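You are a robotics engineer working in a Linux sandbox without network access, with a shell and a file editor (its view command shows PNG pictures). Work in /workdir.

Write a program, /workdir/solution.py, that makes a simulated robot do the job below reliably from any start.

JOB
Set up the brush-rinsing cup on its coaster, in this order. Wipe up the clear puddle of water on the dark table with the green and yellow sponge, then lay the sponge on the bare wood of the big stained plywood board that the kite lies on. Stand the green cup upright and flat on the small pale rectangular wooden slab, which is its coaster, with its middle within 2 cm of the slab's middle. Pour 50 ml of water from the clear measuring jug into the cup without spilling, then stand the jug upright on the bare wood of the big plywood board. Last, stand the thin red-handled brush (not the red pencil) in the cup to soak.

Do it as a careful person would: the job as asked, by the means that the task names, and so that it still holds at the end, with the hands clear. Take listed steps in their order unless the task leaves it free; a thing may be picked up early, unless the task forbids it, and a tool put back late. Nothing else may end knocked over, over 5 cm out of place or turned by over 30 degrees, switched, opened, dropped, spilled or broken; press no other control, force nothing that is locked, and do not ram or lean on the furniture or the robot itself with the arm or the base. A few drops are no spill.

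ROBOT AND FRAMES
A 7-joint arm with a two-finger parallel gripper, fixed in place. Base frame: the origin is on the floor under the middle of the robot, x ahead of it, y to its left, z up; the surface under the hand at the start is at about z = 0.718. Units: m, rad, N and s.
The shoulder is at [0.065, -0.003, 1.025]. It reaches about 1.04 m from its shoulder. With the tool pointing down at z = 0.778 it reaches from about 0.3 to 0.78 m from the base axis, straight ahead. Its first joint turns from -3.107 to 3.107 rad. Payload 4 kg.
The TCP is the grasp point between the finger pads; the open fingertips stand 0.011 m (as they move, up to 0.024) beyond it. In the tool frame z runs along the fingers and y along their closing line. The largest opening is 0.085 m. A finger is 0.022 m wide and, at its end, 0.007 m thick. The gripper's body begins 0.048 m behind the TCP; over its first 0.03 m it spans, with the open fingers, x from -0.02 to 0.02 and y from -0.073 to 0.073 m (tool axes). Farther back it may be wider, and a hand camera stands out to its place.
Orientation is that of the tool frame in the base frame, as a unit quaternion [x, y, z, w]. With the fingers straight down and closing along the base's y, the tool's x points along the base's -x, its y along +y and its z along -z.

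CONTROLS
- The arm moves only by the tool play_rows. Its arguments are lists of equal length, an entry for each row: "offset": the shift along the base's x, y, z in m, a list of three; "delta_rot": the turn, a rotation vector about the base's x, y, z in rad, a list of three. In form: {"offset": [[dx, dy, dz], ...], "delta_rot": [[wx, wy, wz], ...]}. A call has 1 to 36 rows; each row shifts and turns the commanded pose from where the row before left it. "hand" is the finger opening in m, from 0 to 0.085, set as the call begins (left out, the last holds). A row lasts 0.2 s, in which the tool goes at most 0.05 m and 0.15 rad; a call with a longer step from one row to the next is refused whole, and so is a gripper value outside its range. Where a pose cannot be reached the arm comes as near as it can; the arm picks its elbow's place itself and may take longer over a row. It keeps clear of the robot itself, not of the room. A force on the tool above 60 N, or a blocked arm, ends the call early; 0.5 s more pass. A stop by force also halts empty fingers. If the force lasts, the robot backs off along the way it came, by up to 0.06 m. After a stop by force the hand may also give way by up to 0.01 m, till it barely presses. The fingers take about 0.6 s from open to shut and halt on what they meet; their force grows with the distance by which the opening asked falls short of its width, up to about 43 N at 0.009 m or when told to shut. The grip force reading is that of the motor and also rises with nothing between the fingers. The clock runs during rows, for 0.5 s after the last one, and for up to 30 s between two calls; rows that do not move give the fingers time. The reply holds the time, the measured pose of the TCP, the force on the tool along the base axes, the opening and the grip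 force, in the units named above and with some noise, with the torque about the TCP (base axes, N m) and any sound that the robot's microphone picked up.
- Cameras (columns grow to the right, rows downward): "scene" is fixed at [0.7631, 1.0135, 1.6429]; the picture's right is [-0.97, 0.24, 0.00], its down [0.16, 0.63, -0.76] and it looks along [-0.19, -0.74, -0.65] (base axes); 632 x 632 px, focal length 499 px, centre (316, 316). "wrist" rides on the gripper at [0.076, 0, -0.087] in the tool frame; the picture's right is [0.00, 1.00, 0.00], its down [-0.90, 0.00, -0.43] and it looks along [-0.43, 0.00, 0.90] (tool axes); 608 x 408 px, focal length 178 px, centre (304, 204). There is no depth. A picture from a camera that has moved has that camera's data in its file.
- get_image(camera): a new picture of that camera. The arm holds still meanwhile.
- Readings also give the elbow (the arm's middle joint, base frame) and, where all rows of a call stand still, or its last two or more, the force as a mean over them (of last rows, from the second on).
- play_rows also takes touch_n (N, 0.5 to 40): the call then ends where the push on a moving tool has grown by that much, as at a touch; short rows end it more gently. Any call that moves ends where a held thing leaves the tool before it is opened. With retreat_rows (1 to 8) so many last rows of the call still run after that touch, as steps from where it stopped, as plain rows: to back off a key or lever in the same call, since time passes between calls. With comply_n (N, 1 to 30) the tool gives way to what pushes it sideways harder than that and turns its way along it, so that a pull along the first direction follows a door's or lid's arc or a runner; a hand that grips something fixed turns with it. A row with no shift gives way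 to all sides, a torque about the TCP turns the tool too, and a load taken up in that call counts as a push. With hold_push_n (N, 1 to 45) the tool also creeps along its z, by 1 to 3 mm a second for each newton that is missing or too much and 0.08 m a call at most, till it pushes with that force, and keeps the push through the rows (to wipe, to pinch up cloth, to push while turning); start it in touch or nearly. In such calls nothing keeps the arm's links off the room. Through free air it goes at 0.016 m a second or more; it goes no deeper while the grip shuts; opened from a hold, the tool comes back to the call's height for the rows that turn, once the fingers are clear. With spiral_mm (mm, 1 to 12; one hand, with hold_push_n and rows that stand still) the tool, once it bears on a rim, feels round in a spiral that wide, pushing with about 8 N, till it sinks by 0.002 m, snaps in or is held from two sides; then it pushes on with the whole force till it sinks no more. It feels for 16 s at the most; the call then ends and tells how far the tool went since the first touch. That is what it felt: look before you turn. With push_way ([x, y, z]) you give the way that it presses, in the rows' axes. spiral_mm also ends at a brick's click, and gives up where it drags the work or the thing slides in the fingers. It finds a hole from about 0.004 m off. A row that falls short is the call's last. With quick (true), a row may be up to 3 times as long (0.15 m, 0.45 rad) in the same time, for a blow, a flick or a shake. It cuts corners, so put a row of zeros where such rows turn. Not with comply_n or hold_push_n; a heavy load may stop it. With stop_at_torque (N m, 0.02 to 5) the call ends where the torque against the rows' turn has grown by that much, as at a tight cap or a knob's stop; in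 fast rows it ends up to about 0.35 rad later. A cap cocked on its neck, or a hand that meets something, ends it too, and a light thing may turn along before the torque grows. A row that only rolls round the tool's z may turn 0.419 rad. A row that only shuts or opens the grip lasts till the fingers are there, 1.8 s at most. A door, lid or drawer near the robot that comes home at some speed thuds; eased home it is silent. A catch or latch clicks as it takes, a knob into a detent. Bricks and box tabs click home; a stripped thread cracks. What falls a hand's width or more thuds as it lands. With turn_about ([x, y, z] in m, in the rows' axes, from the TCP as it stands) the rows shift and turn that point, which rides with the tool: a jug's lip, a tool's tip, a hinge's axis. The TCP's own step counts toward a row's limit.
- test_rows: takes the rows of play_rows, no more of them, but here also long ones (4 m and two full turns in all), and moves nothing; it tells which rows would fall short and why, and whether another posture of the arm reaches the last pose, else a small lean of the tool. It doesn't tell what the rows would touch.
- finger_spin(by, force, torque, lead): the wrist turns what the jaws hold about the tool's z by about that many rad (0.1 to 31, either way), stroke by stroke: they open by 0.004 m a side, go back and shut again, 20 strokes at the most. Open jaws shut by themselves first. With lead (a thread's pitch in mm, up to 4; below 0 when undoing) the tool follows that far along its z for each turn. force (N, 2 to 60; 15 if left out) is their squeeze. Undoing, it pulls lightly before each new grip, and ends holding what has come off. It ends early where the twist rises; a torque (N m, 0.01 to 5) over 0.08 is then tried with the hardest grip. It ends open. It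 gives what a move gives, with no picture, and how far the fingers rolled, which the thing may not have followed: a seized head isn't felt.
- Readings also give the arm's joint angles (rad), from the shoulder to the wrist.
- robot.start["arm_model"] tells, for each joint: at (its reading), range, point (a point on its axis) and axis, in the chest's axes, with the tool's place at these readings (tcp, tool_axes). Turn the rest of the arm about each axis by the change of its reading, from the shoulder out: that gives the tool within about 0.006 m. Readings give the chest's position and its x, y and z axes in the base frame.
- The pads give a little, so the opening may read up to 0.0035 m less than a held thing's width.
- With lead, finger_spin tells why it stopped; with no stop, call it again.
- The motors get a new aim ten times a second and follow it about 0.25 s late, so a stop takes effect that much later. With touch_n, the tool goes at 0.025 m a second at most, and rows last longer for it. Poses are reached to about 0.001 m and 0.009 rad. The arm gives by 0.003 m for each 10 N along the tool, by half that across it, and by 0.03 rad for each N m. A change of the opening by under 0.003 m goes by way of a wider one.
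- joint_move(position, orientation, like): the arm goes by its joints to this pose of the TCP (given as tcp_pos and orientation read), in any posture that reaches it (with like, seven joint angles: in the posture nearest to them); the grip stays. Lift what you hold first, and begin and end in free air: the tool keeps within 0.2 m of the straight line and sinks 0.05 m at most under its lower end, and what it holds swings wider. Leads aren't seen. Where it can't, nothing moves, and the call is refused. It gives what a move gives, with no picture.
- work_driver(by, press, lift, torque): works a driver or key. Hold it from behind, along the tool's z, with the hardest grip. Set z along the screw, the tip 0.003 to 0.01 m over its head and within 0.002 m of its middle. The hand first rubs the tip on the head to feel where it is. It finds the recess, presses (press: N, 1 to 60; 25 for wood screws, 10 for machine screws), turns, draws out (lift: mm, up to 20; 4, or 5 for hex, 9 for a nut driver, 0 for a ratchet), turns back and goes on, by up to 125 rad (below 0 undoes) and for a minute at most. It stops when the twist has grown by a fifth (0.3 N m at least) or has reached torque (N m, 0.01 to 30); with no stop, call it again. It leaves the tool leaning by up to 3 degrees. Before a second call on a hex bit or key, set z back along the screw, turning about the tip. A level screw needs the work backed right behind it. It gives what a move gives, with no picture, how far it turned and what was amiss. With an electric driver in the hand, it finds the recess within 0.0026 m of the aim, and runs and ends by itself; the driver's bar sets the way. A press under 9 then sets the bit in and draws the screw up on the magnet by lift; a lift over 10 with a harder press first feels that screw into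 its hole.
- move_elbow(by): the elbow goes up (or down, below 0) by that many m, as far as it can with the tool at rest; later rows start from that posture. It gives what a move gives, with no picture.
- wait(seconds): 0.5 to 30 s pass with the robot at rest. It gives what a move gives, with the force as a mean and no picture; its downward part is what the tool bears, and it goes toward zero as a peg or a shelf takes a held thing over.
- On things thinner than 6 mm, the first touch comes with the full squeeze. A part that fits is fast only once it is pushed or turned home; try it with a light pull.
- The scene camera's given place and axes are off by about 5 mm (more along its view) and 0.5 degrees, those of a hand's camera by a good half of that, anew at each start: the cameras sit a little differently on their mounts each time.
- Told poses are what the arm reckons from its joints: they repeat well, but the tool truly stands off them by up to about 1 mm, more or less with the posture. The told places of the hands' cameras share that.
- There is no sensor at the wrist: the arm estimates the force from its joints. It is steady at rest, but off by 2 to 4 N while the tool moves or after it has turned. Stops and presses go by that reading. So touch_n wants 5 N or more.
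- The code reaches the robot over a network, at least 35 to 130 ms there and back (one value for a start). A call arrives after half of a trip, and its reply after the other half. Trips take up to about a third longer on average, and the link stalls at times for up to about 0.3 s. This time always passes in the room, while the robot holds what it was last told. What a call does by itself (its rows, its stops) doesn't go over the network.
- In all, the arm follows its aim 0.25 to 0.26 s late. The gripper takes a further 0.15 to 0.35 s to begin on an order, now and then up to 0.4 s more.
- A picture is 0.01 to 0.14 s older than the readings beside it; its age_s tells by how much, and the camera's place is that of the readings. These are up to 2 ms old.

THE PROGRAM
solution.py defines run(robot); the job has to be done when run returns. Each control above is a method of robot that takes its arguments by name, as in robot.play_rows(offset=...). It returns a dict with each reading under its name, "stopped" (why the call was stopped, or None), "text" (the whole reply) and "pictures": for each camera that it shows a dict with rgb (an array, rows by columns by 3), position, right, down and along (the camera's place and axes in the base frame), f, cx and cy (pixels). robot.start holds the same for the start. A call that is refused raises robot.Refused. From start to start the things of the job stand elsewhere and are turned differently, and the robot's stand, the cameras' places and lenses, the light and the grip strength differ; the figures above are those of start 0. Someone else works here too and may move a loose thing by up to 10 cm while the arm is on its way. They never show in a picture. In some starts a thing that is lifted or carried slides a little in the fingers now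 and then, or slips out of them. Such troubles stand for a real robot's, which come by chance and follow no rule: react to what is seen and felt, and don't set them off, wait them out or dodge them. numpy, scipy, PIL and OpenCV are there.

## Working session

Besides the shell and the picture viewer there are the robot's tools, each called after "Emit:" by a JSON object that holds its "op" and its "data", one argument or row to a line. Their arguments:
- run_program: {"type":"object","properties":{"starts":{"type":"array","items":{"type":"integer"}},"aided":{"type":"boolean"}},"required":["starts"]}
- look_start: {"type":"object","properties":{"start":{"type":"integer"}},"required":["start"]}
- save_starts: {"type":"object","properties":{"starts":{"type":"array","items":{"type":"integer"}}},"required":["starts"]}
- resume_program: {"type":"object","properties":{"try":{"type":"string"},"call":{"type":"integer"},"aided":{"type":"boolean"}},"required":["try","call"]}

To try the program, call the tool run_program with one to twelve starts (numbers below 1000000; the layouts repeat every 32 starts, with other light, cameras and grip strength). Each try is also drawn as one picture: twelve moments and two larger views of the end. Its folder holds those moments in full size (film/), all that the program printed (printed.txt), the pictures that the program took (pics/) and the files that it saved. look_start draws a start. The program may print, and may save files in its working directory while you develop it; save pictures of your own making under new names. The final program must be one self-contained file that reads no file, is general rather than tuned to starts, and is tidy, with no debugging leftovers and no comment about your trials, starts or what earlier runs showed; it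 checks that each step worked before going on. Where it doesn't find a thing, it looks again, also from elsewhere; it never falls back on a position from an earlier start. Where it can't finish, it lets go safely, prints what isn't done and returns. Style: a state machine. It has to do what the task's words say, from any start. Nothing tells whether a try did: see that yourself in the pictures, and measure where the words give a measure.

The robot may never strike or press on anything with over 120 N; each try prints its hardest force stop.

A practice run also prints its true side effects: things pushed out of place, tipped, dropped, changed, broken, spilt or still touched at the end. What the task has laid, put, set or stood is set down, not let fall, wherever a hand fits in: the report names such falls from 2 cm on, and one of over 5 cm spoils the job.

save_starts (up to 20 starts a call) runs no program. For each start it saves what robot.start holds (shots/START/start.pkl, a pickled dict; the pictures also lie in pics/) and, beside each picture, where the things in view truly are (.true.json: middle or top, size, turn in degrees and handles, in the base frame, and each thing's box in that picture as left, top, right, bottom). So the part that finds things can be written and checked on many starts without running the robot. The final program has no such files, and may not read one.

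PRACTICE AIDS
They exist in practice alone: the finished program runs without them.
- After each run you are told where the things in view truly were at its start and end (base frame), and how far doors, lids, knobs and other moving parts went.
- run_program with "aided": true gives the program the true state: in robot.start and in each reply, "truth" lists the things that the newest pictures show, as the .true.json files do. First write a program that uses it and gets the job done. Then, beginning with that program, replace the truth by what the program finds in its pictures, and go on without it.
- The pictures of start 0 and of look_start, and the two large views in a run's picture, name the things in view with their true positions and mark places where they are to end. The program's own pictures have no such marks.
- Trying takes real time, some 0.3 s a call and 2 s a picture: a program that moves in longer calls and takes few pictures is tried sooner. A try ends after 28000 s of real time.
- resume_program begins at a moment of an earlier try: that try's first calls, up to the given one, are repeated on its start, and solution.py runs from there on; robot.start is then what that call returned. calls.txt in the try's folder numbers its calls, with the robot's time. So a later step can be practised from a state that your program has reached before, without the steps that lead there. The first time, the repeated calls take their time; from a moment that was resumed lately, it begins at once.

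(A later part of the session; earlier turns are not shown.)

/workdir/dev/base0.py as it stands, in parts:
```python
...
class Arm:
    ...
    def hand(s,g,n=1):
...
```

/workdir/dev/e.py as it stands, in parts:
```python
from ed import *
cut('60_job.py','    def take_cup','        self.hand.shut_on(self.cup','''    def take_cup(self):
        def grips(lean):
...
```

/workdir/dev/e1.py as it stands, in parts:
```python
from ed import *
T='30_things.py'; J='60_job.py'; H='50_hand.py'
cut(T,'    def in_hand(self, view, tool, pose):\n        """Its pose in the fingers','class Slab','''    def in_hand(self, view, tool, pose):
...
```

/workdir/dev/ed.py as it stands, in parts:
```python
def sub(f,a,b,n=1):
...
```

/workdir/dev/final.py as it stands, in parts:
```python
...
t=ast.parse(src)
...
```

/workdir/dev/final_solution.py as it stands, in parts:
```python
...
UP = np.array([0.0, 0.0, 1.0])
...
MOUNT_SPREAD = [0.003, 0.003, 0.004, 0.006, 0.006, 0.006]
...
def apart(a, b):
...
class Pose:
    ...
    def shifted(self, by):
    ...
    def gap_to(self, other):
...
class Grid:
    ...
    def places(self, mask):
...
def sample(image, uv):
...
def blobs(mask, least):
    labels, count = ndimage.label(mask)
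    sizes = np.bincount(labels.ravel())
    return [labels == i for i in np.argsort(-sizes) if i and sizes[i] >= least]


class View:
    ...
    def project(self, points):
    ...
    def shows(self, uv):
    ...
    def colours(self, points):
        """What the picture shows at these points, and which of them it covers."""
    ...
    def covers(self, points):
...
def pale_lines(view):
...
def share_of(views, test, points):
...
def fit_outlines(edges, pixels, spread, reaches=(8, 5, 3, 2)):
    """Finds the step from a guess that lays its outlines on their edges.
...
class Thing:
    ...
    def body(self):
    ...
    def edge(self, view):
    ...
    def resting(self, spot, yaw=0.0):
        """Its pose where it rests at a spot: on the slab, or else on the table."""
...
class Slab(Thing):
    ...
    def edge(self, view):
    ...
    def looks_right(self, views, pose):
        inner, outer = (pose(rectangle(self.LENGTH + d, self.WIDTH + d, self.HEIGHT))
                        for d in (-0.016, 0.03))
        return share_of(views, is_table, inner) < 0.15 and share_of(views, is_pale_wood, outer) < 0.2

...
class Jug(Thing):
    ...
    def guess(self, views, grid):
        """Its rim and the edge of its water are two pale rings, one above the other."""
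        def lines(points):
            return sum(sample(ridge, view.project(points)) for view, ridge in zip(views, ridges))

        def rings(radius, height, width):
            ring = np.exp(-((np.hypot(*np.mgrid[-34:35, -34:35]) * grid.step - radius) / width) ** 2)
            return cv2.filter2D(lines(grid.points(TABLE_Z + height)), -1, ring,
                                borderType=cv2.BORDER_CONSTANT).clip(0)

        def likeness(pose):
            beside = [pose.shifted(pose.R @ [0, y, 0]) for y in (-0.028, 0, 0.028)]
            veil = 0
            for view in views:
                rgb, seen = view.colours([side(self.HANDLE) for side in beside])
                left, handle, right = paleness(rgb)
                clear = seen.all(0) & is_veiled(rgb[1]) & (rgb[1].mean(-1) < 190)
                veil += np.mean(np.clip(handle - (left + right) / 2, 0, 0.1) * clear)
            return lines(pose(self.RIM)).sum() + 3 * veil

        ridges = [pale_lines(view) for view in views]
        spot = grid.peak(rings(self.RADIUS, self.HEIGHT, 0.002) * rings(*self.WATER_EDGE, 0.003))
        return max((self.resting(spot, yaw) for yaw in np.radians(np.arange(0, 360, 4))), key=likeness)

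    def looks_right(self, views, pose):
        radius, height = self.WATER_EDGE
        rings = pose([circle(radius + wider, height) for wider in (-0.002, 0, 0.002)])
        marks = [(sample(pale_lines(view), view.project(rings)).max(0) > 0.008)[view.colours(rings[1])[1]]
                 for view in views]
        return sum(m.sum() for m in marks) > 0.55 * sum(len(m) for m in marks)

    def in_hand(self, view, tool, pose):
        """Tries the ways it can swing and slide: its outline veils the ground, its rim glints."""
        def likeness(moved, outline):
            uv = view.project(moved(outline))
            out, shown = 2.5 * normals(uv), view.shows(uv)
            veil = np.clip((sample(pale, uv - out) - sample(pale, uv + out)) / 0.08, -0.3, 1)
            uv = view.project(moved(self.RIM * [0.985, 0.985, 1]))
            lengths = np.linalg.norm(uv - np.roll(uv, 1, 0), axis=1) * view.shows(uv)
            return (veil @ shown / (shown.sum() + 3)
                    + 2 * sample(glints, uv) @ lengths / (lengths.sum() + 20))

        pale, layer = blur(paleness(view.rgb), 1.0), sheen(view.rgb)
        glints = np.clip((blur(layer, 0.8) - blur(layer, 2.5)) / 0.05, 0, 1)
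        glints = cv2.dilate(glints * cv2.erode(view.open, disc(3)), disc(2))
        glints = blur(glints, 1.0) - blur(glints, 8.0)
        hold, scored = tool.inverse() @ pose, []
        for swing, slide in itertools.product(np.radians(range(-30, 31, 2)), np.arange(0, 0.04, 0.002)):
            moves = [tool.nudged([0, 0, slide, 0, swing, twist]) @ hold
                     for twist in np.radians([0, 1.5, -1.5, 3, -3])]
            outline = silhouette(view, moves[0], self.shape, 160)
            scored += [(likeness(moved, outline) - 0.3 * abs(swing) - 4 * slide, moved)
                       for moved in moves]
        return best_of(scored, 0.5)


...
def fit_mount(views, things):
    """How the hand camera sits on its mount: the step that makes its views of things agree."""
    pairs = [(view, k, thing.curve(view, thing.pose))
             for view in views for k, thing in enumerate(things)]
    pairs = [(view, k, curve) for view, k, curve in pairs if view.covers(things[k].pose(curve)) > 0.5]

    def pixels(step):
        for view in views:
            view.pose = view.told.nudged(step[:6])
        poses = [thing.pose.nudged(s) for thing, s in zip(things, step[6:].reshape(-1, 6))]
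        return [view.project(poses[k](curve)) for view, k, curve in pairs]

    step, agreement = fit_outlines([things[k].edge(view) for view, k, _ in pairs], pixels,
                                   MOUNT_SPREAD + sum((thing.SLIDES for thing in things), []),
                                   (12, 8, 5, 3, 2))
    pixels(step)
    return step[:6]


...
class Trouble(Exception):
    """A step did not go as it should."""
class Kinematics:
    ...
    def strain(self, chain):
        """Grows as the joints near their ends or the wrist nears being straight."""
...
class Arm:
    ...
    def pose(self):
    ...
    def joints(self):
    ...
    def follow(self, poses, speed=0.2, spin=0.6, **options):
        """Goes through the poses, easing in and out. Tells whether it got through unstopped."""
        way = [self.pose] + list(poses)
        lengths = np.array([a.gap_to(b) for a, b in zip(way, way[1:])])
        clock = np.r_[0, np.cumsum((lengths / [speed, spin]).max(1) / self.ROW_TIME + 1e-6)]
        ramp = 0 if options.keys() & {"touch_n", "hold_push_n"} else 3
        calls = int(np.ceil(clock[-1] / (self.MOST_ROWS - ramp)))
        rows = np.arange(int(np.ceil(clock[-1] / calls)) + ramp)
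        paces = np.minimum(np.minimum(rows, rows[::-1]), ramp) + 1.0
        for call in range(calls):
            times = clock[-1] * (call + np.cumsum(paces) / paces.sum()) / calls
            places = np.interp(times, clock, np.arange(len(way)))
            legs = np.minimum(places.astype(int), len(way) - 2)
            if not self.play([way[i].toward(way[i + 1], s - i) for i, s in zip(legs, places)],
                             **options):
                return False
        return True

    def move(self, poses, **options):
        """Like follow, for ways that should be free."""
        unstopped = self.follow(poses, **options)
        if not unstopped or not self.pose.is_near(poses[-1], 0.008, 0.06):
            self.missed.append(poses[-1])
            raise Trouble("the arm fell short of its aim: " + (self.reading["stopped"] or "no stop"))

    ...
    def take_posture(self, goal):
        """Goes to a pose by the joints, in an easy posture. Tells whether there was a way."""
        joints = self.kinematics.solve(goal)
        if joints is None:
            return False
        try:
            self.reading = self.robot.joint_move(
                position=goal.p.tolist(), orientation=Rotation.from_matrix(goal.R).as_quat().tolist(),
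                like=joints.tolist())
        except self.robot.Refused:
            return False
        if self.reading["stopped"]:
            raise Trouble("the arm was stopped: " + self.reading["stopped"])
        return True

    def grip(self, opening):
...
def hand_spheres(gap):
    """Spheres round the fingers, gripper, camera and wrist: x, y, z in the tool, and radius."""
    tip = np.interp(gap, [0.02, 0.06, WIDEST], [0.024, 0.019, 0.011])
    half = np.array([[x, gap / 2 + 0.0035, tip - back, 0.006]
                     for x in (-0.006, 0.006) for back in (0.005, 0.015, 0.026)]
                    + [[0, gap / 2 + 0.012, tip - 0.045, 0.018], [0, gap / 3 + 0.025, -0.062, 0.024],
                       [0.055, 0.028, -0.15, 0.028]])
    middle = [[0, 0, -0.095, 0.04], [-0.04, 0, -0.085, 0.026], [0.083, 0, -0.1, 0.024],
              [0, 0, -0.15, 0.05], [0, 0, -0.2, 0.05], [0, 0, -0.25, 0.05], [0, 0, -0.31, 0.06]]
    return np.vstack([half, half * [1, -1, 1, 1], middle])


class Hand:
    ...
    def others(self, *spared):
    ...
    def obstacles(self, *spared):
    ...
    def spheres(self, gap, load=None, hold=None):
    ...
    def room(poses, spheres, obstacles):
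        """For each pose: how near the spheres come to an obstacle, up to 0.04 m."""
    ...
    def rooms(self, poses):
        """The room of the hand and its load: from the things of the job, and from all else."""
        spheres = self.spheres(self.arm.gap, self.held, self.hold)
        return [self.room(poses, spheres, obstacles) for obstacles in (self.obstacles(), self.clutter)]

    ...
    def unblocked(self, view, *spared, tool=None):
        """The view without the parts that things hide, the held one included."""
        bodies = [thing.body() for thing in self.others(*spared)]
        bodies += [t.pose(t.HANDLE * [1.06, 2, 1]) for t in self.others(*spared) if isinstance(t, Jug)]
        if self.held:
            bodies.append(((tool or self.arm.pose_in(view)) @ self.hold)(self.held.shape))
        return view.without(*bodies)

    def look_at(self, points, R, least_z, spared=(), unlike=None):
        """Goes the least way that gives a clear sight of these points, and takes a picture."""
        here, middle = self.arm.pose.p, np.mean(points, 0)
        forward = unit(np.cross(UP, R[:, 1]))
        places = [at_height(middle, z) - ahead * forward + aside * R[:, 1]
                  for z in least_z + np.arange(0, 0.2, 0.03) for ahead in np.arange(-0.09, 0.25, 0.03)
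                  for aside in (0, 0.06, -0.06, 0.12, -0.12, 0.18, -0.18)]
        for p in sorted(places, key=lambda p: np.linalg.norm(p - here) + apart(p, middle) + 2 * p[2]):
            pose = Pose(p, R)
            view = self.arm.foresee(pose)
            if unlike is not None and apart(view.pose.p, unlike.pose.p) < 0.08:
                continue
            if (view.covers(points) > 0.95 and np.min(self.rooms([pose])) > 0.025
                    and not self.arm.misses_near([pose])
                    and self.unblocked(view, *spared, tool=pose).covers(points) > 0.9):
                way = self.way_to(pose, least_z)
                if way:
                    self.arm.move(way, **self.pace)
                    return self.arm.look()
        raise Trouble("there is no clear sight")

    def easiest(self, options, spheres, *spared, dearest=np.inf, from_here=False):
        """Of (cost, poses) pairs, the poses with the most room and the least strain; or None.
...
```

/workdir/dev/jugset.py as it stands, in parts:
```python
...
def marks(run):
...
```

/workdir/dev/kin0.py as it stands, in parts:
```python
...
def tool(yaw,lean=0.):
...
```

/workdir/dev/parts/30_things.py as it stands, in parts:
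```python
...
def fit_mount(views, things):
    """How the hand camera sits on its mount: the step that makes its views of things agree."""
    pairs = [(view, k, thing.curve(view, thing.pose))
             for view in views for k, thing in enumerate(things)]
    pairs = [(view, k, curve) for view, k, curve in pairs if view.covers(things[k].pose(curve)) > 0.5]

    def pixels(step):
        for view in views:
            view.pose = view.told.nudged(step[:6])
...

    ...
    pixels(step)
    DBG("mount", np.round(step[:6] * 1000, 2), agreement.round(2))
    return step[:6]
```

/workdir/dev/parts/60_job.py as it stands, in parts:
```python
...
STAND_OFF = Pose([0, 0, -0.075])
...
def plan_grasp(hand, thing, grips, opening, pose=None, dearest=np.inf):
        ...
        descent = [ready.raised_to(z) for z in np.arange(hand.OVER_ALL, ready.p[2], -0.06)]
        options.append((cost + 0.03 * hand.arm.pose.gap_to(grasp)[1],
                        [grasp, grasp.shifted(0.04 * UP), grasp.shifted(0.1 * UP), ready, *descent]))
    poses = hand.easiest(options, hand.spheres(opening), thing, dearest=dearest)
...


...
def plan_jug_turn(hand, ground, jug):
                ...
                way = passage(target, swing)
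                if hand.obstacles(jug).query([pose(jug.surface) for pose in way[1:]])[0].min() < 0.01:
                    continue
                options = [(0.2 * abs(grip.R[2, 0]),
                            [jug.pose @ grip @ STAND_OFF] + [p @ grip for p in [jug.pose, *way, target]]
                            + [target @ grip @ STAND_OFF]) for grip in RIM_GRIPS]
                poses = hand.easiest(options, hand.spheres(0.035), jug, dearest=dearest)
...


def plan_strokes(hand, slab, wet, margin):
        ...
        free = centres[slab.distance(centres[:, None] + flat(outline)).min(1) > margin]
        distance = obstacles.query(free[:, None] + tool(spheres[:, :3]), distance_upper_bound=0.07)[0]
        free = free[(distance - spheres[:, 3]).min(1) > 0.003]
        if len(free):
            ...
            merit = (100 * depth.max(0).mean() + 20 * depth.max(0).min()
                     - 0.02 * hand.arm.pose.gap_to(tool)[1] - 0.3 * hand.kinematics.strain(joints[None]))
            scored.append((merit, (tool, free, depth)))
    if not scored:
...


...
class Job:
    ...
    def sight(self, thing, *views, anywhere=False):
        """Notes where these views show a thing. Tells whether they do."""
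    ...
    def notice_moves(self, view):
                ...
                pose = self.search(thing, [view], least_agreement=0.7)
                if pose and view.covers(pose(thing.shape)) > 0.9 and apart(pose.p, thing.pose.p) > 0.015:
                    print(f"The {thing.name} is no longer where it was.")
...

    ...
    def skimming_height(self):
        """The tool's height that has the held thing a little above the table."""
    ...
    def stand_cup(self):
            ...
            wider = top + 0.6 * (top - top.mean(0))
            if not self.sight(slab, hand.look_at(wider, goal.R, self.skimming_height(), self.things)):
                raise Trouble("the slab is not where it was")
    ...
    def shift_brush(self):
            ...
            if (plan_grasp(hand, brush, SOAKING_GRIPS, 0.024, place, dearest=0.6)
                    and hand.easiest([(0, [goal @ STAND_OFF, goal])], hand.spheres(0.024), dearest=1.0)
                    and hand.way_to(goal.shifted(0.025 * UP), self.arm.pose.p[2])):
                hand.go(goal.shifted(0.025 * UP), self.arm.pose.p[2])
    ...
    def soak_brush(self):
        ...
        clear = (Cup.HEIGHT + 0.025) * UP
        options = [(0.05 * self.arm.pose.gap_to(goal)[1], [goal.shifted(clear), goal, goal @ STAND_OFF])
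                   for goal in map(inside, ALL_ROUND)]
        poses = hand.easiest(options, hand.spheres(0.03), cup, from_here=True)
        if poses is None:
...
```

```bash
cd /workdir/dev; python - <<'E'
from ed import *
sub('40_arm.py','''ramp = 0 if options.keys() & {"touch_n", "hold_push_n"} else 3''','''ramp = 0 if "touch_n" in options else 3''')
sub('20_camera.py','labels, count = ndimage.label(mask)','labels = ndimage.label(mask)[0]')
sub('30_things.py','''    step, agreement = fit_outlines([things[k].edge(view) for view, k, _ in pairs], pixels,
                                   MOUNT_SPREAD + sum((thing.SLIDES for thing in things), []),
                                   (12, 8, 5, 3, 2))''','''    step, _ = fit_outlines([things[k].edge(view) for view, k, _ in pairs], pixels,
                           MOUNT_SPREAD + sum((thing.SLIDES for thing in things), []),
                           (12, 8, 5, 3, 2))''')
sub('30_things.py',''', agreement.round(2))''',''')''')
sub('30_things.py','''        return share_of(views, is_table, inner) < 0.15 and share_of(views, is_pale_wood, outer) < 0.2''',
'''        return (share_of(views, is_table, inner) < 0.15
                and share_of(views, is_pale_wood, outer) < 0.2)''')
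sub('30_things.py','''            ring = np.exp(-((np.hypot(*np.mgrid[-34:35, -34:35]) * grid.step - radius) / width) ** 2)''',
'''            radii = np.hypot(*np.mgrid[-34:35, -34:35]) * grid.step
            ring = np.exp(-((radii - radius) / width) ** 2)''')
sub('30_things.py','''        return max((self.resting(spot, yaw) for yaw in np.radians(np.arange(0, 360, 4))), key=likeness)''',
'''        return max((self.resting(spot, yaw) for yaw in np.radians(range(0, 360, 4))), key=likeness)''')
sub('30_things.py','''        marks = [(sample(pale_lines(view), view.project(rings)).max(0) > 0.008)[view.colours(rings[1])[1]]
                 for view in views]
''','''        marks = []
        for view in views:
            uv = view.project(rings)
            marks.append(sample(pale_lines(view), uv).max(0)[view.shows(uv[1])] > 0.008)
''')
sub('30_things.py','''        for swing, slide in itertools.product(np.radians(range(-30, 31, 2)), np.arange(0, 0.04, 0.002)):''',
'''        for swing, slide in itertools.product(np.radians(range(-30, 31, 2)),
                                              np.arange(0, 0.04, 0.002)):''')
sub('30_things.py','''    pairs = [(view, k, curve) for view, k, curve in pairs if view.covers(things[k].pose(curve)) > 0.5]''',
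'''    pairs = [(view, k, curve) for view, k, curve in pairs
             if view.covers(things[k].pose(curve)) > 0.5]''')
sub('40_arm.py','''            raise Trouble("the arm fell short of its aim: " + (self.reading["stopped"] or "no stop"))''',
'''            raise Trouble(self.reading["stopped"] or "the arm fell short of its aim")''')
sub('40_arm.py','''                position=goal.p.tolist(), orientation=Rotation.from_matrix(goal.R).as_quat().tolist(),
                like=joints.tolist())''','''                position=goal.p.tolist(), like=joints.tolist(),
                orientation=Rotation.from_matrix(goal.R).as_quat().tolist())''')
sub('50_hand.py','''                    + [[0, gap / 2 + 0.012, tip - 0.045, 0.018], [0, gap / 3 + 0.025, -0.062, 0.024],
                       [0.055, 0.028, -0.15, 0.028]])''','''                    + [[0, gap / 2 + 0.012, tip - 0.045, 0.018],
                       [0, gap / 3 + 0.025, -0.062, 0.024], [0.055, 0.028, -0.15, 0.028]])''')
sub('50_hand.py','''        return [self.room(poses, spheres, obstacles) for obstacles in (self.obstacles(), self.clutter)]''',
'''        return [self.room(poses, spheres, tree) for tree in (self.obstacles(), self.clutter)]''')
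sub('50_hand.py','''        bodies = [thing.body() for thing in self.others(*spared)]
        bodies += [t.pose(t.HANDLE * [1.06, 2, 1]) for t in self.others(*spared) if isinstance(t, Jug)]''',
'''        others = self.others(*spared)
        bodies = [thing.body() for thing in others]
        bodies += [jug.pose(jug.HANDLE * [1.06, 2, 1]) for jug in others if isinstance(jug, Jug)]''')
sub('50_hand.py','''                  for z in least_z + np.arange(0, 0.2, 0.03) for ahead in np.arange(-0.09, 0.25, 0.03)
''','''                  for z in least_z + np.arange(0, 0.2, 0.03)
                  for ahead in np.arange(-0.09, 0.25, 0.03)
''')
sub('50_hand.py','''        for p in sorted(places, key=lambda p: np.linalg.norm(p - here) + apart(p, middle) + 2 * p[2]):
''','''        places.sort(key=lambda p: np.linalg.norm(p - here) + apart(p, middle) + 2 * p[2])
        for p in places:
''')
sub('60_job.py','''        options.append((cost + 0.03 * hand.arm.pose.gap_to(grasp)[1],
                        [grasp, grasp.shifted(0.04 * UP), grasp.shifted(0.1 * UP), ready, *descent]))''',
'''        lift = [grasp.shifted(height * UP) for height in (0, 0.04, 0.1)]
        options.append((cost + 0.03 * hand.arm.pose.gap_to(grasp)[1], [*lift, ready, *descent]))''')
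sub('60_job.py','''                if hand.obstacles(jug).query([pose(jug.surface) for pose in way[1:]])[0].min() < 0.01:
                    continue
                options = [(0.2 * abs(grip.R[2, 0]),
                            [jug.pose @ grip @ STAND_OFF] + [p @ grip for p in [jug.pose, *way, target]]
''','''                swept = [pose(jug.surface) for pose in way[1:]]
                if hand.obstacles(jug).query(swept)[0].min() < 0.01:
                    continue
                options = [(0.2 * abs(grip.R[2, 0]),
                            [jug.pose @ grip @ STAND_OFF]
                            + [pose @ grip for pose in [jug.pose, *way, target]]
''')
sub('60_job.py','''        distance = obstacles.query(free[:, None] + tool(spheres[:, :3]), distance_upper_bound=0.07)[0]''',
'''        distance = obstacles.query(free[:, None] + tool(spheres[:, :3]),
                                   distance_upper_bound=0.07)[0]''')
sub('60_job.py','''                     - 0.02 * hand.arm.pose.gap_to(tool)[1] - 0.3 * hand.kinematics.strain(joints[None]))''',
'''                     - 0.02 * hand.arm.pose.gap_to(tool)[1]
                     - 0.3 * hand.kinematics.strain(joints[None]))''')
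sub('60_job.py','''                if pose and view.covers(pose(thing.shape)) > 0.9 and apart(pose.p, thing.pose.p) > 0.015:''',
'''                if (pose and view.covers(pose(thing.shape)) > 0.9
                        and apart(pose.p, thing.pose.p) > 0.015):''')
sub('60_job.py','''            if not self.sight(slab, hand.look_at(wider, goal.R, self.skimming_height(), self.things)):''',
'''            view = hand.look_at(wider, goal.R, self.skimming_height(), self.things)
            if not self.sight(slab, view):''')
sub('60_job.py','''                    and hand.easiest([(0, [goal @ STAND_OFF, goal])], hand.spheres(0.024), dearest=1.0)''',
'''                    and hand.easiest([(0, [goal @ STAND_OFF, goal])], hand.spheres(0.024),
                                     dearest=1.0)''')
sub('60_job.py','''        options = [(0.05 * self.arm.pose.gap_to(goal)[1], [goal.shifted(clear), goal, goal @ STAND_OFF])
''','''        options = [(0.05 * self.arm.pose.gap_to(goal)[1],
                    [goal.shifted(clear), goal, goal @ STAND_OFF])
''')
E
python final.py; sh build.sh; sed -n '/def search(self, thing/,/def notice_moves/p' final_solution.py; cp final_solution.py ../solution.py; python -c "
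import sys; sys.path.insert(0,'/workdir'); import solution; print('ok')"; rm -rf ../__pycache__
```

```text
unused def __matmul__
unused def __call__
unused local edge {'view'}
unused local slides {'views', 'pose'}
unused local guess {'views', 'grid'}
unused local looks_right {'views', 'pose'}
unused local in_hand {'view', 'tool', 'pose'}
unused local in_hand {'tool'}
unused local curve {'view', 'pose'}
2109 lines; longest 100
    def search(self, thing, views, **options):
        spared = [self.slab, self.brush] if thing is self.slab else self.things
        return thing.search([self.hand.unblocked(view, *spared) for view in views], **options)

    def sight(self, thing, *views, anywhere=False):
        """Notes where these views show a thing. Tells whether they do."""
        pose = self.search(thing, views, anywhere=anywhere)
        thing.pose = pose or thing.pose
        return pose is not None

    def notice_moves(self, view):
ok
```

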